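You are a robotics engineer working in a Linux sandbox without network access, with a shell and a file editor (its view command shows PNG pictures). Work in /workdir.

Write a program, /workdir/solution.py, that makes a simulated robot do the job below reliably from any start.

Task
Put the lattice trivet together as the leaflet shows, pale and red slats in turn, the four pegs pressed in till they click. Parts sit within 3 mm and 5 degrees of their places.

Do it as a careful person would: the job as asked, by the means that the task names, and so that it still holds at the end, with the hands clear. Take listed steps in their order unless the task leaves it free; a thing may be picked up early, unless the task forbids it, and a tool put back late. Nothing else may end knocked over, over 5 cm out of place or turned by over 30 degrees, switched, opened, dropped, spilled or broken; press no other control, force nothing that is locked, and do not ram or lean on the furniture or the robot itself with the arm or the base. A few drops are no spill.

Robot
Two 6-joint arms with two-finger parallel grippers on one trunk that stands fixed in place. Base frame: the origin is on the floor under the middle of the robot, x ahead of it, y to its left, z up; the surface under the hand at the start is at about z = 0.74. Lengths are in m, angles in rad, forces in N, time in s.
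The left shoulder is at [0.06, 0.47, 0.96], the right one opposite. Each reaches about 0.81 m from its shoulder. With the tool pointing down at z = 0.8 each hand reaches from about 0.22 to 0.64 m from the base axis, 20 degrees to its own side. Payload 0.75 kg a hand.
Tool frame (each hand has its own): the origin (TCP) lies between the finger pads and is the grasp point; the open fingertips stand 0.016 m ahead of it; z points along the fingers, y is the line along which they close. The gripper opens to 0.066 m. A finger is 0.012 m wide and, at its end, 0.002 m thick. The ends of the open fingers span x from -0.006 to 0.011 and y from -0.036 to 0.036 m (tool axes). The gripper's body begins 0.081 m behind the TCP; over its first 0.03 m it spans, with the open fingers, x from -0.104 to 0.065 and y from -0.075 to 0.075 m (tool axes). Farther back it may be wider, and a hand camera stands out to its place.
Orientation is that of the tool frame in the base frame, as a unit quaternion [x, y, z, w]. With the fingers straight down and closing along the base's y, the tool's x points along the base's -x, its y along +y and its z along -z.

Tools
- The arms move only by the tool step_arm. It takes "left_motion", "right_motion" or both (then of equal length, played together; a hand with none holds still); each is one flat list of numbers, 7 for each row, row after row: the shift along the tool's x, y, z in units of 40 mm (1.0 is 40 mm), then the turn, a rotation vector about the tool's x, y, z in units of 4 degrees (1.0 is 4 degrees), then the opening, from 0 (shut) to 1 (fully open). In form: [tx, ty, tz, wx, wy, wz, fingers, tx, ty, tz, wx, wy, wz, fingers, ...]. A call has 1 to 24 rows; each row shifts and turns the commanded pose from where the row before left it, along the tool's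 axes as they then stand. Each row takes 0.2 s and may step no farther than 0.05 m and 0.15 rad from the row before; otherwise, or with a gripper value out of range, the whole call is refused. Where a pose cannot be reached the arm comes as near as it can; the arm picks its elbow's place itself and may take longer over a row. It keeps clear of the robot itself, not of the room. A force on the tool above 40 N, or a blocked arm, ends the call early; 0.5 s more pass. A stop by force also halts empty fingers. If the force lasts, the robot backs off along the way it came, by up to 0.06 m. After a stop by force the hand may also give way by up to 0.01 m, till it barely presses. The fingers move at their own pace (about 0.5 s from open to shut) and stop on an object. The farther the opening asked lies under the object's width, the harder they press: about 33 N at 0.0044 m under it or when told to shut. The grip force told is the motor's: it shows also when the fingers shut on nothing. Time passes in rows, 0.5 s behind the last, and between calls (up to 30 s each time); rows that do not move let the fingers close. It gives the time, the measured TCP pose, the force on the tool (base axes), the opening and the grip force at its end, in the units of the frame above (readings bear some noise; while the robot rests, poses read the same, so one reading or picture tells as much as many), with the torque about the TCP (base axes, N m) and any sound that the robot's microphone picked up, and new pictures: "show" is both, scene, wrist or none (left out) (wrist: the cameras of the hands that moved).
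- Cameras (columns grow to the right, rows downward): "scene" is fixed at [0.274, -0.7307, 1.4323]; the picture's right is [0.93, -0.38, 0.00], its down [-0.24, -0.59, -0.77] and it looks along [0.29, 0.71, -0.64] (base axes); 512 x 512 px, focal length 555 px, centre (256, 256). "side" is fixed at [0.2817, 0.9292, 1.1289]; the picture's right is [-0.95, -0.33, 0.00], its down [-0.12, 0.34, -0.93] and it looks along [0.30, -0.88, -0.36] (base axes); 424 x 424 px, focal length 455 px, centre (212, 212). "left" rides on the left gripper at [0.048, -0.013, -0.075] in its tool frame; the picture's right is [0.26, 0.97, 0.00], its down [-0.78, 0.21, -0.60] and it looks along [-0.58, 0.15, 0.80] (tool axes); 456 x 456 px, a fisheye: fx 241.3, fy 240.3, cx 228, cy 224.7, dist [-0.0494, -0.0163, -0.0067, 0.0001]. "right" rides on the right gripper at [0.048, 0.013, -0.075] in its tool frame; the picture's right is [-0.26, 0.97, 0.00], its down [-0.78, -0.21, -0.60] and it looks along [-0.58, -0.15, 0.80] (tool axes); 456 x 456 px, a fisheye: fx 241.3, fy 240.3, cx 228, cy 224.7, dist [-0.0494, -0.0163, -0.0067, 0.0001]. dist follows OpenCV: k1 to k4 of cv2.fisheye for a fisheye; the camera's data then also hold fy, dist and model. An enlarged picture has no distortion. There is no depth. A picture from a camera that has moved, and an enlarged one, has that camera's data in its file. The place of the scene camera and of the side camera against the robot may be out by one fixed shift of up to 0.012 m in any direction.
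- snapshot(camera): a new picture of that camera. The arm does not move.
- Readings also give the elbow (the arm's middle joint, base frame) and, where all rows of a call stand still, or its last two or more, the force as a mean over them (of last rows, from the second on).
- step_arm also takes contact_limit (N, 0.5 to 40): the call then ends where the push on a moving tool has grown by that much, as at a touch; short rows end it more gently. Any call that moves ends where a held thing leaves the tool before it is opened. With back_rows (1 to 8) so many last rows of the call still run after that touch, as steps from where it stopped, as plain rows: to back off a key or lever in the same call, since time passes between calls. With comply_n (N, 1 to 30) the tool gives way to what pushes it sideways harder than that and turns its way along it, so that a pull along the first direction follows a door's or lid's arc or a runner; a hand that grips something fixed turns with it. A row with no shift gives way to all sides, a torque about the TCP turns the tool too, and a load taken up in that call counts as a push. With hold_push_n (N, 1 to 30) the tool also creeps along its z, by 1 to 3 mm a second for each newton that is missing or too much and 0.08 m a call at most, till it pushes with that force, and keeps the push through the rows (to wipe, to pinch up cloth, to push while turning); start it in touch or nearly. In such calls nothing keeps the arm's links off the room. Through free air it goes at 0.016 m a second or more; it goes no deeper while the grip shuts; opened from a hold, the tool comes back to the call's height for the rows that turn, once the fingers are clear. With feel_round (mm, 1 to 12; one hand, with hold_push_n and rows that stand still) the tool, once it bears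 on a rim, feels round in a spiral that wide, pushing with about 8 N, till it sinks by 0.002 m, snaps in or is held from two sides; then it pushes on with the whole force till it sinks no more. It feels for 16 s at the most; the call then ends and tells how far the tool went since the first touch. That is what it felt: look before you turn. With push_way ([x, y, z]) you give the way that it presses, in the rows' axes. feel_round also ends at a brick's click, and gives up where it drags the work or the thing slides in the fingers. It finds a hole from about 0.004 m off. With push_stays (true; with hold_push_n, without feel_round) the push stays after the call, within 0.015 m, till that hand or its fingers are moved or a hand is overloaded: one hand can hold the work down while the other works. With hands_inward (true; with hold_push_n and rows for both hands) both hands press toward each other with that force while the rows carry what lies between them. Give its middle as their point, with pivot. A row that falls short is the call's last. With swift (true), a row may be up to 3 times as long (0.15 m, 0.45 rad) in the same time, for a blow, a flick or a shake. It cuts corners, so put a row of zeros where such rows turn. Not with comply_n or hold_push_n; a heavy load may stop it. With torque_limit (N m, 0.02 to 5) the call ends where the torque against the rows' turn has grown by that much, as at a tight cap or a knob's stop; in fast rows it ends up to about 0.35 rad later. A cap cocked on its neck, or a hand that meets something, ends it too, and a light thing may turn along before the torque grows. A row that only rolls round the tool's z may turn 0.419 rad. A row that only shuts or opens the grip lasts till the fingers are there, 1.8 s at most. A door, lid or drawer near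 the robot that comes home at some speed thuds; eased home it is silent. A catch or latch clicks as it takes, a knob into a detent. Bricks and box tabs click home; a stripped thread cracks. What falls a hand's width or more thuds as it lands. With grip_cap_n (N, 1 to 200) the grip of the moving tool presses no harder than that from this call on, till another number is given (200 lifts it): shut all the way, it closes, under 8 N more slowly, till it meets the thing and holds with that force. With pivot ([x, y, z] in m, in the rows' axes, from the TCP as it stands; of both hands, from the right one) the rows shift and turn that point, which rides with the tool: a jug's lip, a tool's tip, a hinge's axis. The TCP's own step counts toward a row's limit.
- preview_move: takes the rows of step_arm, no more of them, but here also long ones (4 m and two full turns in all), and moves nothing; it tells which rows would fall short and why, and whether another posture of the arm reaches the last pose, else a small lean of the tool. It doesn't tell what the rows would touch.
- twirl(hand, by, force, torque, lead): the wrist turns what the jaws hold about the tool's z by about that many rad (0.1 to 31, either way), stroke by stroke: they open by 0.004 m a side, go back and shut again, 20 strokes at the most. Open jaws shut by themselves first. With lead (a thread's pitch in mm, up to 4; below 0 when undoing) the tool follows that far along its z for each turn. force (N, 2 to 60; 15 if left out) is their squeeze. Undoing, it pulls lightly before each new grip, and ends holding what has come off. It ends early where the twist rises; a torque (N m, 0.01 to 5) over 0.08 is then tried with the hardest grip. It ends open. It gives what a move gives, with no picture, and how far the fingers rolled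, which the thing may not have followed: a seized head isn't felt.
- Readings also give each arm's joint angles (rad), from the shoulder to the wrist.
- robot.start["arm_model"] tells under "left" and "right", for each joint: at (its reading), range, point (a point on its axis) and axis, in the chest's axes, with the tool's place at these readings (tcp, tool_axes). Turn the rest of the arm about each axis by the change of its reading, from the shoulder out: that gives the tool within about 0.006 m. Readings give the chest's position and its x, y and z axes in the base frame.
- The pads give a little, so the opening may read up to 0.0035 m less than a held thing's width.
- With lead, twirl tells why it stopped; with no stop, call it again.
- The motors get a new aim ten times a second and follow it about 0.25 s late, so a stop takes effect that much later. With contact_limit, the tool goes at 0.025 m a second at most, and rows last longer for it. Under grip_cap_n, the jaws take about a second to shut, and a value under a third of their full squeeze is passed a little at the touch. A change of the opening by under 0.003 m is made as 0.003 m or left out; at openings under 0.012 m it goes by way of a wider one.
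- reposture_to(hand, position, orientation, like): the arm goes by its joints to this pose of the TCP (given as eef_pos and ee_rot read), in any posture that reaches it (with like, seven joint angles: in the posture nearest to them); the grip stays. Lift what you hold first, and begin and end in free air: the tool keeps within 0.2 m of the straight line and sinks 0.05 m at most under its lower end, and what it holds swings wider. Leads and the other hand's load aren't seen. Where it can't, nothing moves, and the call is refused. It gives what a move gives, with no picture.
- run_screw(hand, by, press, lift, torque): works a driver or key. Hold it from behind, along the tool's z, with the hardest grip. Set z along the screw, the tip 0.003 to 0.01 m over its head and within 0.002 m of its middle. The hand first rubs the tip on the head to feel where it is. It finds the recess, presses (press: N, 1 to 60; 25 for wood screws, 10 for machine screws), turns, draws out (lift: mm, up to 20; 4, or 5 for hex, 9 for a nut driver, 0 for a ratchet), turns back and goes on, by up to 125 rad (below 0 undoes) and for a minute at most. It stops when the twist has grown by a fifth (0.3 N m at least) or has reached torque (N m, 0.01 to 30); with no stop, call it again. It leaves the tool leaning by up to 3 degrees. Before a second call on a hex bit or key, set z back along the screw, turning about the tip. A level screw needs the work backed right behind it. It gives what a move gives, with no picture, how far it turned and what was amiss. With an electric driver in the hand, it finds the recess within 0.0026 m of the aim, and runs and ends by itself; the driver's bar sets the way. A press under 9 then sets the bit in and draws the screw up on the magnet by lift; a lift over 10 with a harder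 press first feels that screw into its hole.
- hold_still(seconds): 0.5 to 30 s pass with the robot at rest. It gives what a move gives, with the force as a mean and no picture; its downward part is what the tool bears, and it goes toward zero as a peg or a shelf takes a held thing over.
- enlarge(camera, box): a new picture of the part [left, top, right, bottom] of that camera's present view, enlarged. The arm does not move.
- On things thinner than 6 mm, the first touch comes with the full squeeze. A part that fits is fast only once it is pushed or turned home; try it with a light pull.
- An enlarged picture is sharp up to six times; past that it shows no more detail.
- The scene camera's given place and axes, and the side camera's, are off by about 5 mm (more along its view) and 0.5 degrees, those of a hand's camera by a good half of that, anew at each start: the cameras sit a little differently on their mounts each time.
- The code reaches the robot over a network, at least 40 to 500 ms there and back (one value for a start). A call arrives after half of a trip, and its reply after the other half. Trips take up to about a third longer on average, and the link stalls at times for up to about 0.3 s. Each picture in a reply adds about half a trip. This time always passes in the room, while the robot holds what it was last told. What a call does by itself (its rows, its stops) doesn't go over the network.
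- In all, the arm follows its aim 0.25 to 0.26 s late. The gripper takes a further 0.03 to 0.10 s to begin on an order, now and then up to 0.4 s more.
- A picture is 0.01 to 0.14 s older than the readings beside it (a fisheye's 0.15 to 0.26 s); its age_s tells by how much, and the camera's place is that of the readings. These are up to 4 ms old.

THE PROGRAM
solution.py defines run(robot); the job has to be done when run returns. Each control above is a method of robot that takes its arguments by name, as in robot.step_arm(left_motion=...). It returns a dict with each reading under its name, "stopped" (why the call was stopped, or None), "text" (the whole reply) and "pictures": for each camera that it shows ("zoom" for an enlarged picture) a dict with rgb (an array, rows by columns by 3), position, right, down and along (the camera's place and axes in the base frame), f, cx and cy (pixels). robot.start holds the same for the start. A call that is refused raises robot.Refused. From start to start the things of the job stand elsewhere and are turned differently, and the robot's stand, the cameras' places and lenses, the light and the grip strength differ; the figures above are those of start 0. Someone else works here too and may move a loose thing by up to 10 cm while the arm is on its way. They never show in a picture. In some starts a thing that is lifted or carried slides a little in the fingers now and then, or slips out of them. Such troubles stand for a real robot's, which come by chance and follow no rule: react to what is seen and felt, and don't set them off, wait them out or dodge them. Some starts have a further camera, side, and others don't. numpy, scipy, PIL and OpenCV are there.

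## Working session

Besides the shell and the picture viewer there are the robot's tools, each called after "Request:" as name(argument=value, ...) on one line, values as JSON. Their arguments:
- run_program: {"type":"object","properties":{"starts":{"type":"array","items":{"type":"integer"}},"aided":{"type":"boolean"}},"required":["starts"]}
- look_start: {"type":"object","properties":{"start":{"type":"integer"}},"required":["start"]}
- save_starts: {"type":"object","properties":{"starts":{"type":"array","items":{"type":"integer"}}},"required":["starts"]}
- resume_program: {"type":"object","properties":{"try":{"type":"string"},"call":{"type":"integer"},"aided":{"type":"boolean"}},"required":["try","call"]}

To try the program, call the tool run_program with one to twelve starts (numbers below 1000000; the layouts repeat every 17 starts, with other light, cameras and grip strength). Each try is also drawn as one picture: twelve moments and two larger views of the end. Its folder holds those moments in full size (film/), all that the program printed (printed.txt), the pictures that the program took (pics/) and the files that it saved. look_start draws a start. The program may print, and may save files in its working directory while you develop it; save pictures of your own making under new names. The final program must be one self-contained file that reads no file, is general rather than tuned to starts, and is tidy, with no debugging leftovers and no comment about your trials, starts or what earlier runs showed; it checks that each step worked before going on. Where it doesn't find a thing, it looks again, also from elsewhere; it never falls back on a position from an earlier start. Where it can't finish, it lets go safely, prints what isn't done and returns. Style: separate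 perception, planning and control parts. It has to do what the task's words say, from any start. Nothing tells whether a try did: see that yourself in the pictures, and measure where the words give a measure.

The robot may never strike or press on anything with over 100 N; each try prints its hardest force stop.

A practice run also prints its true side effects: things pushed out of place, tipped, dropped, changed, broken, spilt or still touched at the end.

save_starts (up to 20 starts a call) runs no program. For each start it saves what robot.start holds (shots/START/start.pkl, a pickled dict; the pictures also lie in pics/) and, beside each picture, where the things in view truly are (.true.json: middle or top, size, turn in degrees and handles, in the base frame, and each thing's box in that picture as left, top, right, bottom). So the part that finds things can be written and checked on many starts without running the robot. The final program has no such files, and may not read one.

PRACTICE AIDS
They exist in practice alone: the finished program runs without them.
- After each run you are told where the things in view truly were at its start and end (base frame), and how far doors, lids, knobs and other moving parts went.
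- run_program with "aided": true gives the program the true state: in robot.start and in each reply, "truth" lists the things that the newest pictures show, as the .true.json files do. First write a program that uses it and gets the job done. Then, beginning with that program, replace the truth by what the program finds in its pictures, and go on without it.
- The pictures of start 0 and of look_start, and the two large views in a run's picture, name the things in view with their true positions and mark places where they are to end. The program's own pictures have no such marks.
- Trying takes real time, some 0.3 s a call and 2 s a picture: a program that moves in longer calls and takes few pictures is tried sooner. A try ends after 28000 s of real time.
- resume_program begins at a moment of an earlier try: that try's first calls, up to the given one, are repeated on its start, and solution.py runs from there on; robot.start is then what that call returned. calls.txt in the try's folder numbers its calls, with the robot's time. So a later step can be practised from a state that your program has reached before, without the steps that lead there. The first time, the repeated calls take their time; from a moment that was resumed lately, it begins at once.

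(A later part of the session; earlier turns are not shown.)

View /workdir/runs/041_start7/film.png

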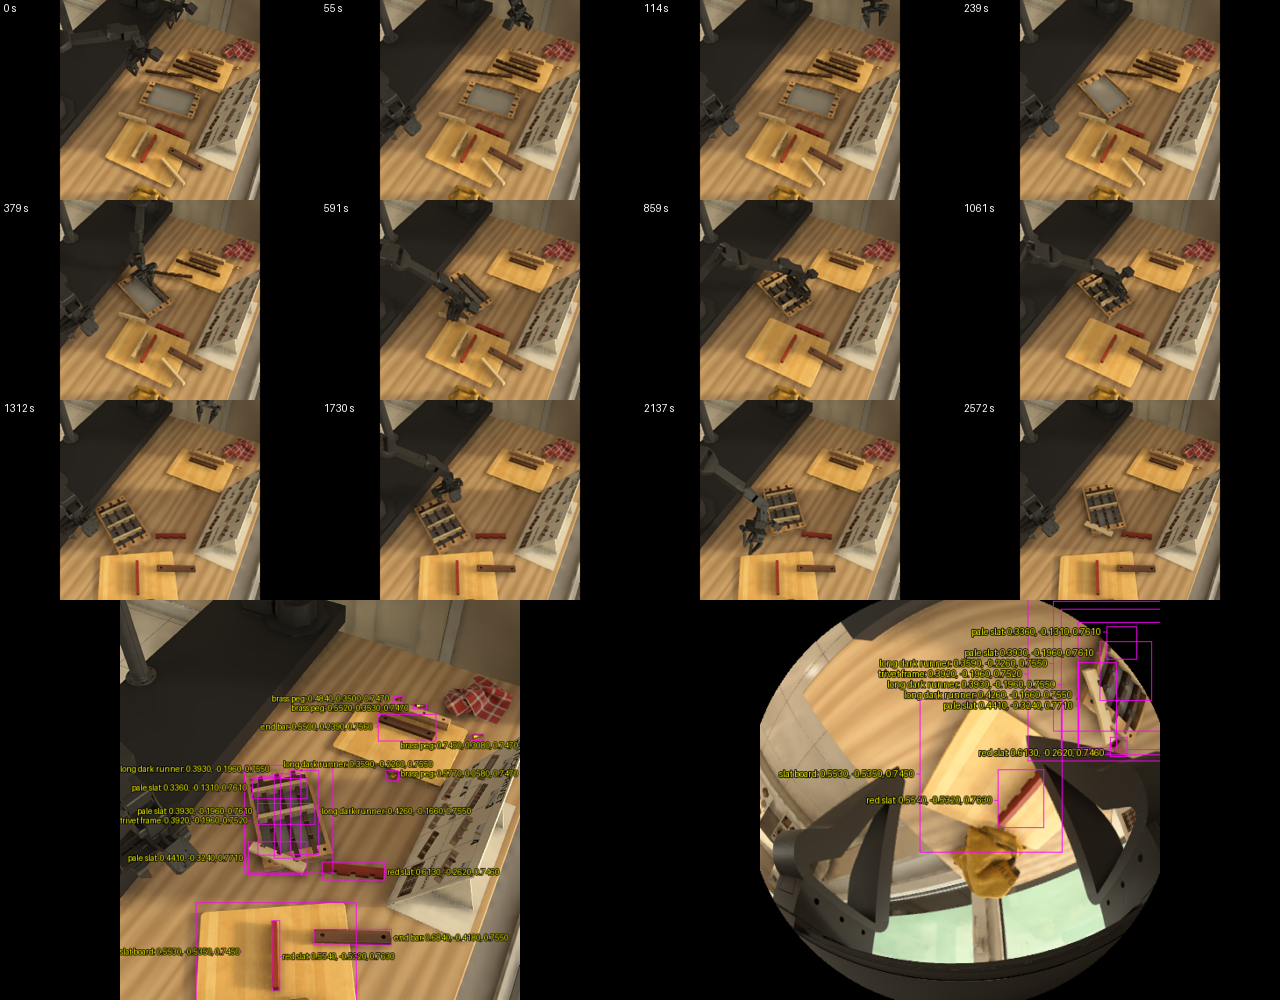

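```bash
cd /workdir; awk -F'[# ]' '$2>=305 && $2<=530' runs/041_start7/notes.txt | grep -v -E "ease|survey|align" | cut -c1-200; ls runs/041_start7/film | head -20
```

```text
#305 [n049] seat 3 0.744 0.769 [22.8  2.8 -2.1  0.7  0.  -0. ]
#305 [n050] seat 3 0.744 0.769 [22.8  2.8 -2.1  0.7  0.  -0. ]
#305  == checkpoint [5] clock 709 cpu 70
#305  PICK pale slat right [ 682.  -438.3  762.5] 0.260 0.012 0.012 18.198 [21.7 -0.  23.8]
#308 [n051] pick pale slat 0.960 0.930 0.745 [-19.3  -0.9   4.2   0.3  -1.1  -1.1]
#308  turned 0.893 0.615
#311  close_on [ 0.7 -1.7  0.9  1.5 -0.3  1. ] None
#312  gap 0.011
#314 [n052] load 0.767 0.622 [ 44.2 -61.6  11.6   0.9  -0.3  -1.8] 0.011
#314  fit pale slat 5 0.042 right 21.972
#318 [n053] load 0.493 0.639 [-28.   -0.3  -0.1   0.   -0.1   5.4] 0.011
#318 [n054] frame 0.766 0.552 [-5.4  2.9  2.   0.9  0.  -0.4]
#321  stage 0 13.262 [-6.6 -5.4 -2.2  1.5 -1.  13.3] [-3.6 -2.   1.5]
#322  stage 0 9.695 [-3.7 -7.5 -0.6  2.7  0.1  9.7] [-5.9 -2.1  1.6]
#324  stage 0 6.369 [-5.1 -6.1 -1.8  1.5  0.4  6.4] [-4.5 -1.2  3.1]
#325  stage 0 3.566 [-3.1 -7.8  4.1  1.8  0.4  3.6] [-5.7 -2.7  5.2]
#327  stage 0 3.461 [-4.7 -6.9  3.9  2.1  0.3  3.5] [-7.8 -3.8  6.1]
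#328 [n055] load 0.702 0.622 [12.1  5.6  2.5 -1.3  0.  -0.4] 0.011
#328  down 2.628 4.532
#331  == checkpoint [6, 7] clock 779 cpu 72
#337 [n056] seat 5 0.808 0.786 [17.8 -3.8  5.9 -1.7 -0.1  6.7]
#337 [n057] seat 5 0.808 0.786 [17.8 -3.8  5.9 -1.7 -0.1  6.7]
#344 [n058] seat 5 0.816 0.786 [19.8 -1.4  6.9 -1.7 -0.   6.7]
#344 [n059] seat 5 0.816 0.786 [19.8 -1.4  6.9 -1.7 -0.   6.7]
#344  TROUBLE the pale slat does not lie in its place 
#351 [n060] search [ 436.1 -141.5  760. ] 0.050 [('pale slat', array([ 435., -144.,  768.]), 0, 0.55, 0.81)]
#351 [n061] search [ 436.1 -141.5  760. ] 0.050 [('pale slat', array([ 435., -144.,  768.]), 0, 0.55, 0.81)]
#351  boards []
#351  drags 0.922 0 False
#351  == checkpoint [5] clock 815 cpu 84
#351  PICK pale slat right [ 435.3 -143.7  767.7] 0.125 0.012 0.012 0.975 [25. -0. 16.]
#354 [n062] pick pale slat 0.842 0.926 0.856 [-25.2  -1.6   0.6   0.2  -0.2  -1. ]
#354  turned 0.780 0.496
#357  close_on [-0.7  4.5 -4.1  0.7  0.4 -1. ] None
#358  gap 0.011
#360 [n063] load 0.827 0.499 [-20.5 -30.6   0.7  -0.4  -0.8   1.2] 0.011
#360  fit pale slat 5 0.000 right 2.085
#363 [n064] load 0.776 0.565 [54.1 25.6  4.8 -7.5 -0.6  4.7] 0.011
#363 [n065] frame 0.732 0.421 [ 3.   2.4 -1.6 -0.  -0.5  0.6]
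#367  stage 0 12.145 [-4.3 -1.2  1.5  0.3 -2.1 12.1] [-5.9 -5.2  0.3]
#369  stage 0 8.641 [-0.4 -6.1 -5.8  2.7 -1.3  8.6] [-7.2 -6.1  5. ]
#371  stage 0 3.534 [-5.2 -3.  -2.7  2.1 -1.7  3.5] [-7.4 -5.8  3.1]
#373  stage 0 3.060 [ -3.  -14.   -1.1   3.3  -1.2   3.1] [-7.8 -5.4  8.5]
#374 [n066] load 0.958 0.485 [ 29.1 106.4  -3.8  -3.    0.4   0.1] 0.011
#374  down -2.001 11.936
#376 [n067] load 0.954 0.504 [ 7.2  1.8  0.8  0.1  0.  -0.2] 0.011
#376  fit pale slat 5 0.216 right 7.392
#379 [n068] load 0.907 0.512 [ 1.6  4.2 -0.  -0.3  0.   0.1] 0.011
#379 [n069] frame 0.759 0.471 [ 0.8  1.  -0.6 -0.1  0.3 -0.1]
#383  stage 0 13.328 [-0.8  1.6 -8.7  0.8  0.1 13.3] [-6.5 -5.7  2.6]
#385  stage 0 10.858 [-3.9 -6.3 -2.8  1.6  0.3 10.9] [-8.6 -5.9  8. ]
#388  stage 1 11.056 [ 1.3  4.9 -6.7 -0.8  0.6 11.1] [ 9.   4.7 -2.5]
#391  stage 2 11.011 [-2.3  7.  -2.3 -1.4 -0.2 11. ] [ 7.8  5.3 -2.8]
#394  stage 3 9.884 [-4.1 10.9 -9.4 -1.2 -0.9  9.9] [10.2  5.9 -3.6]
#396  stage 0 8.890 [ -6.1  -6.7 -11.7   1.8  -0.9   8.9] [-5.4 -4.8  7. ]
#399  stage 1 5.995 [ 0.9 14.9 -9.  -1.8  0.   6. ] [10.   4.  -4.4]
#401  stage 0 4.058 [-8.3 -3.  -9.7  1.3  0.   4.1] [-4.7 -5.2  7. ]
#404  stage 1 4.835 [-4.5  6.4 -9.3  0.1  0.5  4.8] [10.5  4.8 -2.6]
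#405 [n070] load 0.956 0.472 [ 2.5 94.7  0.  -1.5  0.2 -0.5] 0.011
#405  down -0.488 14.433
#407 [n071] load 0.896 0.464 [ -1.6 -10.9   0.3   2.    0.1  -0.9] 0.011
#407  fit pale slat 5 0.151 right 11.990
#410 [n072] load 0.863 0.462 [ 2.3  8.2 -3.7 -0.6  0.1  0.2] 0.011
#410 [n073] frame 0.440 0.452 [-0.4 -2.1 -3.1 -1.1 -0.2 -1. ]
#413  stage 0 14.062 [ -3.2 -11.1  -0.6   1.4  -0.3  14.1] [-3.8 -3.6  4. ]
#415  stage 0 10.483 [ -5.7 -11.7  -2.4   2.9  -1.3  10.5] [-4.  -3.3  4.6]
#417  stage 0 6.515 [ -7.8 -10.8   2.1   2.4  -0.7   6.5] [-3.8 -3.2  4.8]
#419  stage 0 5.722 [ -8.4 -19.4  -2.7   3.5  -1.2   5.7] [-5.  -4.2  8.5]
#421  stage 1 6.139 [-9.1 -2.6 -0.4  1.  -0.9  6.1] [ 6.3  4.9 -1. ]
#424  stage 2 6.065 [-7.3 -8.  -6.6  2.  -0.8  6.1] [ 8.8  5.4 -1.8]
#427  stage 3 5.773 [-6.7 -6.3 -2.1  1.5 -1.1  5.8] [ 7.7  5.4 -1.8]
#429 [n074] load 0.758 0.433 [ 9.2 84.7 -6.3 -1.3 -0.1 -0.7] 0.011
#429  fit pale slat 5 0.240 right 17.167
#432 [n075] load 0.808 0.434 [ 2.5 -1.1 -0.7  0.1  0.  -0.1] 0.011
#432 [n076] frame 0.754 0.441 [-3.2  4.1 10.9 -0.7 -0.6  1.8]
#436  stage 0 12.955 [ -3.3 -13.8  -1.3   2.5  -1.8  13. ] [-3.8 -3.   2.9]
#438  stage 0 9.805 [ -9.  -15.   -0.2   4.5  -2.1   9.8] [-5.9 -4.   3.4]
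#440  stage 0 6.246 [-10.2 -13.7  -2.9   3.5  -2.3   6.2] [-6.1 -3.6  4. ]
#442  stage 0 5.018 [ -8.6 -14.7  -2.8   3.7  -2.2   5. ] [-9.6 -7.   7.7]
#444  stage 1 5.463 [-1.8  2.4 -2.2 -0.3 -1.3  5.5] [6.1 2.7 0.1]
#445 [n077] load 0.918 0.436 [-3.9 83.1 16.6 -1.7  0.2 -0.1] 0.011
#445  down 0.770 13.574
#447 [n078] load 0.741 0.432 [-4.9 12.4 10.6 -0.2  0.4 -0.4] 0.011
#447  TROUBLE the pale slat does not go into its place 
#451     reply ['stopped in row 7 (right hand): touch']
#461 [n079] search [ 422.7 -374.1  760. ] 0.050 []
#461 [n080] search [ 422.7 -374.1  760. ] 0.050 []
#461  boards [np.float64(0.25662921759831825)]
#501  found [('red', 537, -390, 762, 1, 0.72), ('red', 577, -253, 745, 88, 0.49), ('end', 705, -354, 754, 6, 0.78), ('end', 552, 240, 756, 1, 0.69), ('peg', 739, 301, 748, 78, 0.5), ('peg', 483, 339, 
#508 [n093] search [ 422.8 -561.7  760. ] 0.045 []
#508 [n094] search [ 422.8 -561.7  760. ] 0.045 []
#516 [n095] search [ 422.7 -374.1  760. ] 0.140 []
#516 [n096] search [ 422.7 -374.1  760. ] 0.140 []
#516  drags 0.894 1 True
#519 [n097] frame 0.153 0.527 [-0.3 -0.5 29.9 11.8 -0.4  0.8]
#522 [n098] locate None
#525 [n099] locate (array([ 347.1, -325.4,  764.4]), np.float64(-31.745237540495847), np.float64(0.7556513345217617))
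#525  TROUBLE the frame has been moved 
#525  drags 0.850 0 False
#525  == checkpoint [5] clock 1285 cpu 140
00_0s.png
01_55s.png
02_114s.png
03_239s.png
04_379s.png
05_591s.png
06_859s.png
07_1061s.png
08_1312s.png
09_1730s.png
10_2137s.png
11_2572s.png
```

```bash
cd /workdir; ls; wc -l src/*.py; ls dev; ls runs | tail -20
```

```text
__pycache__
build.py
dev
lay.py
pics
runs
shots
solution.py
src
start0
   128 src/p0_head.py
   399 src/p1_model.py
   463 src/p2_picture.py
   289 src/p2x_find.py
    83 src/p3_calib.py
   578 src/p4_plan.py
   195 src/p5_arm.py
   463 src/p6_skills.py
   210 src/p7_job.py
  2808 total
a1.py
a10.py
a2.py
a3.py
a4.py
a5.py
a6.py
a7.py
a8.py
a9.py
b1.py
b2.py
b3.py
b4.py
b5.py
c1.py
c2.py
c3.py
c4.py
c5.py
c6.py
c7.py
c8.py
c9.py
cal10.pkl
cam0.py
d1.py
d10.py
d2.py
d3.py
d4.py
d5.py
d6.py
d7.py
d8.py
d9.py
e1.py
e10.py
e2.py
e3.py
e4.py
e5.py
e6.py
e7.py
e8.py
e9.py
ed.py
f1.py
f2.py
f3.py
f4.py
f5.py
f6.py
f7.py
f8.py
fit0.py
fix10.pkl
frames10.pkl
h1.py
h2.py
h3.py
harness.py
kin.py
kin0.py
lay2.py
lib.py
m1.py
m10.py
m2.py
m3.py
m4.py
m5.py
m6.py
m7.py
m8.py
m9.py
mont.py
nn.py
nv.py
nz.py
p1.py
parts10.pkl
poses4.pkl
r1.py
r2.py
r3.py
r4.py
r5.py
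r6.py
r7.py
res.py
res4.pkl
setup.py
sp.py
st.py
t1.py
t2.py
t3.py
t4.py
t5.py
t6.py
t7.py
truth.py
v.py
v1.py
x.py
x0.py
x1.py
x2.py
x_run.py
034_start12
035_start12
036_start12
037_start12
038_start12
039_start1
039_start10
039_start11
039_start13
039_start14
039_start2
039_start3
039_start4
039_start5
039_start6
039_start8
039_start9
040_start5
041_start0
041_start7
```

```bash
cd /workdir; cat src/p0_head.py src/p1_model.py
```

```text
"""Puts the lattice trivet together with two arms and their hand cameras.

The file has five parts: models (geometry, shapes, kinematics), perception,
planning, control, and the job that ties them together.
"""
import collections
import functools
import itertools

import cv2
import numpy as np
from scipy.optimize import least_squares
from scipy.spatial.transform import Rotation

MM = 0.001
DEG = np.pi / 180
X, Y, Z = np.eye(3)


class Trouble(Exception):
    """A step did not work out."""


# =============================================================================
# Models: geometry
# =============================================================================

def turn(vector):
    """Rotation matrices of rotation vectors."""
    vector = np.array(vector, float)
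    return Rotation.from_rotvec(vector.reshape(-1, 3)).as_matrix().reshape(vector.shape + (3,))


def rotvec(rotation):
    """Rotation vectors of rotation matrices or poses."""
    matrix = np.array(rotation[..., :3, :3])
    return Rotation.from_matrix(matrix.reshape(-1, 3, 3)).as_rotvec().reshape(matrix.shape[:-1])


def pose(rotation=np.eye(3), position=(0, 0, 0)):
    """Homogeneous matrices from rotations and positions."""
    rotation, position = np.asarray(rotation), np.asarray(position)
    out = np.zeros(np.broadcast_shapes(rotation.shape[:-2], position.shape[:-1]) + (4, 4))
    out[..., :3, :3], out[..., :3, 3], out[..., 3, 3] = rotation, position, 1
    return out


def shift(vector):
    return pose(position=vector)


def spin(axis, angle):
    return pose(turn(np.multiply.outer(angle, axis)))


def nudge(twist):
    """The pose of a six-vector: a rotation vector, then a shift."""
    return pose(turn(twist[..., :3]), twist[..., 3:])


def twist_of(step):
    return np.concatenate([rotvec(step), step[..., :3, 3]], -1)


def flat_pose(x, y, z, yaw):
    return pose(turn(np.multiply.outer(yaw, Z)), np.stack(np.broadcast_arrays(x, y, z), -1))


def yaw_of(where):
    return np.arctan2(where[..., 1, 0], where[..., 0, 0])


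def inverse(where):
    back = np.swapaxes(where[..., :3, :3], -1, -2)
    return pose(back, -(back @ where[..., :3, 3:])[..., 0])


def apply(where, points):
    return points @ np.swapaxes(where[..., :3, :3], -1, -2) + where[..., None, :3, 3]


def between(start, end, share):
    """Poses on the straight way from one pose to another."""
    share = np.asarray(share)[..., None]
    rotation = start[:3, :3] @ turn(share * rotvec(inverse(start) @ end))
    return pose(rotation, start[:3, 3] + share * (end[:3, 3] - start[:3, 3]))


def norm(vectors):
    return np.linalg.norm(vectors, axis=-1)


def unit(vectors):
    return vectors / np.maximum(norm(vectors), 1e-12)[..., None]


def wrap(angle, period=2 * np.pi):
    return (angle + period / 2) % period - period / 2


def combinations(*values):
    """Every combination of the given values, as one array for each of them."""
    return [grid.ravel() for grid in np.meshgrid(*values, indexing="ij")]


def box_points(box, spacing):
    """Points spread over the faces of a box, given by two opposite corners."""
    low, high = np.asarray(box, float)
    axes = [np.linspace(a, b, int(np.ceil((b - a) / spacing)) + 1) for a, b in zip(low, high)]
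    points = np.stack(combinations(*axes), 1)
    return points[((points == low) | (points == high)).any(1)]


def box_distance(points, box):
    """Distance of points from a box, negative inside."""
    excess = np.maximum(box[0] - points, points - box[1])
    return norm(np.maximum(excess, 0)) + np.minimum(excess.max(-1), 0)


def first_hit(eye, points, boxes):
    """Where the rays from eye through points first meet boxes; 1 is at the point."""
    ray = points - eye
    ray = np.where(np.abs(ray) < 1e-9, 1e-9, ray)[:, None]
    a, b = (boxes[:, 0] - eye) / ray, (boxes[:, 1] - eye) / ray
    near, far = np.minimum(a, b).max(-1), np.maximum(a, b).min(-1)
    return np.where((near < far) & (near > 0), near, np.inf).min(1)


# =============================================================================
# Models: the parts of the trivet
# =============================================================================

TABLE = 0.74
BOARD_THICKNESS = 0.010
FRAME_HEIGHT = 0.025
POCKET_DEPTH = 0.020
RUNNER_ROWS = np.array([-45, 0, 45]) * MM
SLAT_ROWS = np.array([-86, -43, 0, 43, 86]) * MM
HOLE_X, HOLE_Y = 0.130, 0.068
HOLE_RIM = 0.0057
NOTCH_WIDTH = 0.013
CHAMFER = 0.0015


def line_edge(start, end, face, other_face, convex=True):
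    """Samples of an edge: point, tangent, its faces' normals, convexity, length."""
    start, end = np.asarray(start, float), np.asarray(end, float)
    length = norm(end - start)
    count = max(3, int(length / 0.005))
    points = start + np.outer((np.arange(count) + 0.8) / (count + 0.6), end - start)
    rest = np.r_[unit(end - start), face, other_face, convex, length / count]
    return np.c_[points, np.tile(rest, (count, 1))]


def round_edge(centre, radius, face, outward=1, count=16):
    """Samples of a cylinder's rim, or with outward 0 of a hole's."""
    spokes = turn(np.outer(np.arange(count) * 2 * np.pi / count, Z)) @ X
    return np.c_[centre + radius * spokes, np.cross(Z, spokes), np.tile(face, (count, 1)),
                 outward * spokes, np.ones(count), np.full(count, radius * 2 * np.pi / count)]


def prism_edges(outline, axis, depth, pocket=False):
    """Edges of a prism that reaches from its anticlockwise outline against axis."""
    ahead = np.roll(outline, -1, 0)
    normals = unit(np.cross(ahead - outline, axis)) * (-1 if pocket else 1)
    drop, edges = -depth * axis, []
    for i, (a, b) in enumerate(zip(outline, ahead)):
        if norm(b - a) > 2 * CHAMFER:
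            edges.append(line_edge(a, b, axis, normals[i]))
            edges.append(line_edge(a + drop, b + drop, axis if pocket else -axis, normals[i], not pocket))
        edges.append(line_edge(a, a + drop, normals[i - 1], normals[i], normals[i - 1] @ (b - a) < 0))
    return edges


def rectangle(half_x, half_y, z):
    return np.array([[-half_x, -half_y, z], [half_x, -half_y, z], [half_x, half_y, z], [-half_x, half_y, z]])


class Shape:
    """A part's solid as boxes and its edges as samples, z up as in the finished trivet."""

    def __init__(self, name, material, boxes, edges=(np.zeros((0, 14)),)):
        self.name, self.material = name, material
        self.boxes = np.sort(np.array(boxes, float), axis=1)
        self.bounds = np.array([self.boxes[:, 0].min(0), self.boxes[:, 1].max(0)])
        self.size = self.bounds[1] - self.bounds[0]
        self.edges = np.vstack(edges)
        self.symmetries = spin(Z, np.array([0, np.pi]))

    def points(self):
        return np.vstack([box_points(box, 0.013) for box in self.boxes])

    def edges_from(self, eye):
        """The edge samples for an eye at this place in the shape's frame."""
        return self.edges

    def covers(self, eye, points):
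        """Whether the rays from eye through points meet the shape's material."""
        return np.isfinite(first_hit(eye, points, self.boxes))


class NotchedBar(Shape):
    """A runner (notches up, way 1) or a slat (notches down, way -1)."""

    def __init__(self, name, material, length, height, rows, depth, way):
        half, top, side, c = length / 2, height / 2, 0.006, CHAMFER
        ends = np.r_[half, np.add.outer(rows[::-1], [NOTCH_WIDTH / 2, -NOTCH_WIDTH / 2]).ravel(), -half]
        profile = [(-half, -top), (half, -top)]
        boxes = [[[-half, -side, -top * way], [half, side, (top - depth) * way]]]
        for a, b in ends.reshape(-1, 2):
            profile += [(a, top - depth)] * bool(a < half)
            profile += [(a, top - c), (a - c, top), (b + c, top), (b, top - c)]
            profile += [(b, top - depth)] * bool(b > -half)
            boxes.append([[a, -side, -top * way], [b, side, top * way]])
        outline = np.array([(x, -side * way, z * way) for x, z in profile])
        super().__init__(name, material, boxes, prism_edges(outline, -Y * way, 2 * side))
        self.teeth, self.tooth_width = ends.reshape(-1, 2).mean(1), ends[2] - ends[3]
        self.way, self.notch_floor = way, top - depth


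class EndBar(Shape):
    def __init__(self):
        edges = prism_edges(rectangle(0.085, 0.014, 0.006), Z, 0.012)
        for x, way in itertools.product((-HOLE_Y, HOLE_Y), (-1, 1)):
            edges.append(round_edge([x, 0, 0.006 * way], HOLE_RIM, Z * way, 0))
        super().__init__("end bar", "dark", [[[-0.085, -0.014, -0.006], [0.085, 0.014, 0.006]]], edges)
        self.symmetries = np.vstack([self.symmetries, self.symmetries @ spin(X, np.pi)])
        self.teeth = np.linspace(-0.072, 0.072, 7)


class Peg(Shape):
    """A peg with its origin in the middle of its head and its shaft along -z; both ends are rounded."""

    HEAD, SHAFT, ROUNDING = 0.011, 0.026, 0.002

    def __init__(self):
        self.cylinders = [(0.009, -self.HEAD / 2, self.HEAD / 2), (0.004, -self.HEAD / 2 - self.SHAFT, -self.HEAD / 2)]
        boxes = [[[-r, -r, low], [r, r, high]] for r, low, high in self.cylinders]
        super().__init__("peg", "brass", boxes, [round_edge(-self.HEAD / 2 * Z, 0.009, -Z, count=32)])
        self.boxes = self.boxes * [0.7, 0.7, 1]
        self.points = np.vstack([round_edge(z * Z, r, Z)[:, :3] for r, low, high in self.cylinders for z in (low, high)])
        self.symmetries = spin(Z, np.arange(24) * 15 * DEG)

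    def edges_from(self, eye):
        edges, towards = [self.edges], unit(eye * [1, 1, 0])
        for (radius, low, high), end in zip(self.cylinders, (1, -1)):
            for side in np.outer((-radius, radius), np.cross(Z, towards)):
                ends = side + np.outer(np.linspace(low + 1.2 * MM, high - 1.2 * MM, 3 - end), Z)
                edges += [line_edge(a, b, towards, -towards) for a, b in zip(ends, ends[1:])]
            rim = round_edge(((high if end > 0 else low) - end * self.ROUNDING) * Z, radius - self.ROUNDING, Z,
                             count=24 + 8 * end)
            sights = unit(eye - rim[:, :3])
            normals = unit(np.cross(rim[:, 3:6], sights))
            normals *= np.sign(normals @ (end * Z) + (normals * rim[:, 9:12]).sum(1))[:, None]
            outline = (normals @ (end * Z) > -0.1) & ((normals * rim[:, 9:12]).sum(1) > -0.1)
            edges.append(np.c_[rim[:, :3] + self.ROUNDING * normals, rim[:, 3:6], sights, -sights, rim[:, 12:]][outline])
        return np.vstack(edges)

    def covers(self, eye, points):
        ray, hit = points - eye, np.zeros(len(points), bool)
        nearest = -(ray[:, :2] @ eye[:2]) / np.maximum((ray[:, :2] ** 2).sum(1), 1e-12)
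        for radius, low, high in self.cylinders:
            ends = (np.array([[low], [high]]) - eye[2]) / np.where(ray[:, 2] == 0, 1e-9, ray[:, 2])
            share = np.clip(nearest, ends.min(0), ends.max(0))
            hit |= norm(eye[:2] + share[:, None] * ray[:, :2]) < radius
        return hit


def tip_of(peg):
    """Where the tip of a peg at this pose is."""
    return peg[:3, 3] - (Peg.HEAD / 2 + Peg.SHAFT) * peg[:3, 2]


class Frame(Shape):
    """The frame with its origin in the middle of its top; its material is the grey floor."""

    OUTER, INNER, SLOT_END, SLOT_HALF = (0.145, 0.085), (0.115, 0.075), 0.1367, 0.0066

    def __init__(self):
        (ox, oy), (ix, iy), end, low = self.OUTER, self.INNER, self.SLOT_END, -FRAME_HEIGHT
        steps = np.r_[-iy, np.add.outer(RUNNER_ROWS, [-self.SLOT_HALF, self.SLOT_HALF]).ravel(), iy]
        side = [(end if i % 2 else ix, y, 0) for i in range(7) for y in steps[i:i + 2]]
        pocket = np.vstack([side, np.multiply(side, [-1, -1, 0])])
        edges = prism_edges(rectangle(ox, oy, 0), Z, FRAME_HEIGHT) + prism_edges(pocket, Z, POCKET_DEPTH, True)
        edges = [edge[edge[:, 2] > low + MM] for edge in edges]
        boxes = [[[-ox, -oy, low], [ox, oy, -POCKET_DEPTH]]]
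        for way in (-1, 1):
            boxes += [[[-ox, way * iy, low], [ox, way * oy, 0]], [[way * end, -oy, low], [way * ox, oy, 0]]]
            boxes += [[[way * ix, a, low], [way * ox, b, 0]] for a, b in steps.reshape(-1, 2)]
            edges += [round_edge([way * HOLE_X, y, 0], 0.0044, Z, 0) for y in (-HOLE_Y, HOLE_Y)]
        super().__init__("frame", "grey", boxes, edges)

    def covers(self, eye, points):
        floor = first_hit(eye, points, self.boxes[:1])
        return floor < first_hit(eye, points, self.boxes[1:] + np.array([[-1e-5], [1e-5]]))


FRAME = Frame()
RUNNER = NotchedBar("runner", "dark", 0.272, 0.020, SLAT_ROWS, 0.010, 1)
PALE_SLAT = NotchedBar("pale slat", "pale", 0.146, 0.026, RUNNER_ROWS, 0.007, -1)
RED_SLAT = NotchedBar("red slat", "red", 0.146, 0.026, RUNNER_ROWS, 0.007, -1)
END_BAR = EndBar()
PEG = Peg()
PEG_LYING = 79 * DEG

# The leaflet's steps in order: a shape and its place in the frame's frame.
STEPS = (
    [(RUNNER, flat_pose(0, y, -0.010, 0)) for y in RUNNER_ROWS]
    + [(PALE_SLAT, flat_pose(x, 0, -0.004, np.pi / 2)) for x in SLAT_ROWS[::2]]
    + [(RED_SLAT, flat_pose(x, 0, -0.004, np.pi / 2)) for x in SLAT_ROWS[1::2]]
    + [(END_BAR, flat_pose(x, 0, 0.006, np.pi / 2)) for x in (-HOLE_X, HOLE_X)]
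    + [(PEG, flat_pose(x, y, 0.0175, 0)) for x in (-HOLE_X, HOLE_X) for y in (-HOLE_Y, HOLE_Y)]
)
GROUPS = [[0, 1, 2], [3, 4, 5], [6, 7], [8, 9], [10, 11, 12, 13]]
BAR_OF = {10: 8, 11: 8, 12: 9, 13: 9}
KINDS = (RUNNER, RED_SLAT, END_BAR, PALE_SLAT, PEG)


@functools.lru_cache(None)
def assembly(steps):
    """The frame with the parts of these steps in their places, as one shape."""
    members = [(FRAME, pose())] + [STEPS[step] for step in steps]
    edges = [np.c_[apply(place, shape.edges[:, :3]),
                   (shape.edges[:, 3:12].reshape(-1, 3) @ place[:3, :3].T).reshape(-1, 9), shape.edges[:, 12:]]
             for shape, place in members]
    return Shape("trivet", "grey", np.vstack([apply(place, shape.boxes) for shape, place in members]), edges)


class Thing:
    """A shape at a pose, and how well the pictures bear that out."""

    evidence = match = seen = 0.0
    inspected = False

    def __init__(self, shape, where, score=1.0):
        self.shape, self.pose, self.score = shape, where, score

    @property
    def position(self):
        return self.pose[:3, 3]

    @property
    def points(self):
        return apply(self.pose, self.shape.points)

    @property
    def extent(self):
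        """Opposite corners of the level box around it."""
        corners = apply(self.pose, np.stack(combinations(*self.shape.bounds.T), 1))
        return np.array([corners.min(0), corners.max(0)])


def distance_from(thing, spot):
    return box_distance(apply(inverse(thing.pose), spot[None]), thing.shape.bounds)[0]


def block(name, x, y, z, holes=()):
    """A plain box with its origin in the middle of its foot, and holes along its top."""
    edges = prism_edges(rectangle(x / 2, y / 2, z), Z, z) + [round_edge([at, 0, z], 0.0046, Z, 0) for at in holes]
    return Shape(name, "wood", [[[-x / 2, -y / 2, 0], [x / 2, y / 2, z]]], edges)


def ground(points, things):
    """The height of what lies under points: the table, or one of these level things."""
    heights = np.full(points.shape[:-1], TABLE)
    for thing in things:
        near = ((points[..., :2] > thing.extent[0, :2]) & (points[..., :2] < thing.extent[1, :2])).all(-1)
        local = apply(inverse(thing.pose), points[near])[:, None, :2]
        low, high = np.moveaxis(thing.shape.boxes, 1, 0)
        over = ((local > low[:, :2]) & (local < high[:, :2])).all(-1)
        heights[near] = np.maximum(heights[near], (over * (thing.position[2] + high[:, 2])).max(1))
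    return heights


TRUNK = Thing(block("robot's trunk", 0.06, 1.1, 0.093), shift([0.148, 0, TABLE]))


class Scene:
    """What is known of the table; the fitted parts are kept by step, in the frame's frame."""

    def __init__(self):
        self.table = self.frame = None
        self.loose, self.fitted = [], {}
        self.fixtures = [Thing(block("unexplored", 0.3, 0.7, 0.28), shift([0.84, 0, TABLE]))]

    def parts(self):
        return self.loose + [self.placed(step) for step in self.fitted]

    def placed(self, step):
        """A fitted part in the base frame."""
        return Thing(STEPS[step][0], self.frame.pose @ self.fitted[step].pose)

    def hole_for(self, step):
        """The middle of the upper rim of the end bar's hole that a peg's step goes through."""
        holes = apply(self.fitted[BAR_OF[step]].pose, np.outer([-HOLE_Y, HOLE_Y], X))
        hole = min(holes, key=lambda hole: norm(hole - STEPS[step][1][:3, 3]))
        return apply(self.frame.pose, np.array([[*hole[:2], END_BAR.size[2]]]))[0]

    def peg_in(self, bar):
        """A peg that is in the end bar of this step, or None."""
        return next((self.placed(step) for step in self.fitted if BAR_OF.get(step) == bar), None)

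    def missing(self, shape):
        """How many parts of a shape are neither fitted nor known to lie somewhere."""
        return sum(wanted is shape for wanted, _ in STEPS) - sum(part.shape is shape for part in self.parts())

    def things(self, without=None, fitted=True):
        things = [TRUNK] + self.fixtures + [self.frame] * bool(self.frame) + (self.parts() if fitted else self.loose)
        return [thing for thing in things if thing is not without]


# =============================================================================
# Models: the arms
# =============================================================================

UPPER_ARM = np.array([0.05955, 0, 0.3])
FOREARM = 0.3
HAND = 0.1997
JOINT_LOW = np.array([-1.6, -1.6, 0.15, -2.2, 0.12, -2.85])
JOINT_HIGH = np.array([1.6, 1.18, 2.9, 2.2, 2.1, 2.85])
FULL_OPENING = 0.066
FINGERTIP = np.array([0.0025, 0, 0.016])
FINGERTIP_HALF_WIDTH = 0.005

# Cross sections of a finger: z, least and greatest x, inner and outer y from its pad.
FINGER = np.array([[16, -2.4, 7.4, 0, 2.6], [-20, -16, 14, 3, 18.5], [-32, -22, 16, 4.5, 22],
                   [-40, -26, 25, 5, 24], [-48, -28, 27, 5.5, 25], [-75, -21, 20, 6.5, 25]]) * MM


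def finger_corners(gap, heights):
    """Corners of both fingers' cross sections, by finger, height and corner."""
    z, low, high, inner, outer = [np.interp(-heights, -FINGER[:, 0], column) for column in FINGER.T]
    corners = np.array([[x, gap / 2 + y, z] for x in (low, high) for y in (inner, outer)]).transpose(2, 0, 1)
    return np.array([corners, corners * [1, -1, 1]])


class Hand(Shape):
    """The gripper at a gap, in the tool frame, with the room that its points should keep."""

    BODY = np.array([[[-22, -75, -100], [22, 75, -70]], [[-35, -30, -200], [35, 30, -90]],
                     [[38, -24, -86], [61, 24, -66]], [[-108, -23, -136], [-66, 23, -95]]]) * MM

    def __init__(self, gap):
        corners = finger_corners(gap, np.array([16, 12, 8, 3, -3, -11, -20, -32, -42, -55, -70]) * MM)
        slices = np.concatenate([corners[:, :-1], corners[:, 1:]], 2).reshape(-1, 8, 3)
        super().__init__("hand", "dark", np.vstack([np.stack([slices.min(1), slices.max(1)], 1), self.BODY]))
        middles = (corners[:, :, :2] + corners[:, :, 2:]) / 2
        self.points = np.vstack([corners.reshape(-1, 3), middles.reshape(-1, 3)]
                                + [box_points(box, 0.03) for box in self.BODY])
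        self.margins = 0.04 * norm(self.points * [1, 0.5, 1] - FINGERTIP)


FOREARM_BULK = Shape("forearm", "dark", [[[-0.035, -0.035, -0.03], [0.035, 0.035, FOREARM + 0.03]]])


class Fingertips(Shape):
    """The outlines of both fingertips at a gap, about the place of the camera that sees them."""

    RIDGES = np.array([[[7.4, 2.6, 16], [12.4, 14.1, -10]], [[7.4, -0.3, 16], [-2.3, -0.3, 16]],
                       [[-2.3, -0.3, 16], [-11.5, 2.1, -10]]]) * MM

    def __init__(self, gap, camera):
        ridges = [(ridge + Y * gap / 2) * [1, way, 1] - camera for way in (1, -1) for ridge in self.RIDGES]
        edges = [line_edge(*np.linspace(a, b, 3)[i:i + 2], X, -X) for a, b in ridges for i in (0, 1)]
        super().__init__("fingertips", "dark", [[[0, 0, -1], [MM, MM, -0.9]]], edges)
        self.corners = [np.vstack(ridges[:3]), np.vstack(ridges[3:])]

    def covers(self, eye, points):
        def flat(places):
            return np.float32((places - eye)[:, :2] / (places - eye)[:, 2:])
        hulls = [cv2.convexHull(flat(corners)) for corners in self.corners]
        return np.array([any(cv2.pointPolygonTest(hull, spot.tolist(), False) > 0 for hull in hulls)
                         for spot in flat(points)])


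class Kinematics:
    """Joint readings and tool poses of one arm, with corrections of its joints, base and hand."""

    def __init__(self, side, corrections=np.zeros(18)):
        self.sign = -1 if side == "left" else 1
        self.shoulder = np.array([0.06, -0.47 * self.sign, 0.96])
        self.offsets = corrections[:6]
        self.base = shift(self.shoulder) @ nudge(corrections[6:12])
        self.hand = shift(HAND * Z) @ nudge(corrections[12:])

    def links(self, joints):
        """Poses of the elbow, the wrist and the tool."""
        q = np.moveaxis(joints + self.offsets, -1, 0)
        elbow = self.base @ spin(Z, self.sign * q[0]) @ spin(Y, q[1]) @ shift(UPPER_ARM)
        wrist = elbow @ spin(Y, q[2]) @ shift(FOREARM * Z)
        return elbow, wrist, wrist @ spin(Z, self.sign * q[3]) @ spin(Y, q[4]) @ spin(Z, self.sign * q[5]) @ self.hand

    def tool(self, joints):
        return self.links(joints)[2]

    def joints(self, tool):
        wrist = inverse(self.base) @ tool @ inverse(self.hand)
        x, y, z = np.moveaxis(wrist[..., :3, 3], -1, 0)
        upper, skew = norm(UPPER_ARM), np.arctan2(UPPER_ARM[0], UPPER_ARM[2])
        bend = np.arccos(np.clip((x * x + y * y + z * z - upper ** 2 - FOREARM ** 2) / (2 * upper * FOREARM), -1, 1))
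        waist = np.arctan2(y, x)
        shoulder = (np.arctan2(np.hypot(x, y), z) - skew
                    - np.arctan2(FOREARM * np.sin(bend), upper + FOREARM * np.cos(bend)))
        rest = inverse(spin(Z, waist) @ spin(Y, shoulder + bend + skew)) @ wrist
        return np.stack([self.sign * waist, shoulder, bend + skew,
                         self.sign * np.arctan2(rest[..., 1, 2], rest[..., 0, 2]),
                         np.arccos(np.clip(rest[..., 2, 2], -1, 1)),
                         self.sign * np.arctan2(rest[..., 2, 1], -rest[..., 2, 0])], -1) - self.offsets

    def stretch(self, tool):
        """Distance from the shoulder to the wrist."""
        return norm((tool @ inverse(self.hand))[..., :3, 3] - self.base[:3, 3])

    def reaches(self, tool, limit):
        """Whether tool poses lie within this stretch and the joints' ranges."""
        near = self.stretch(tool) < limit
        joints = self.joints(tool[near])
        near[near] = ((joints > JOINT_LOW) & (joints < JOINT_HIGH)).all(-1)
        return near

    def shoulder_load(self, joints):
        """Torque of the arm's weight at the shoulder."""
        elbow, wrist, tool = [norm(link[..., :2, 3] - self.shoulder[:2]) for link in self.links(joints)]
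        return 8.8 * elbow + 7.0 * wrist + 3.8 * tool
```

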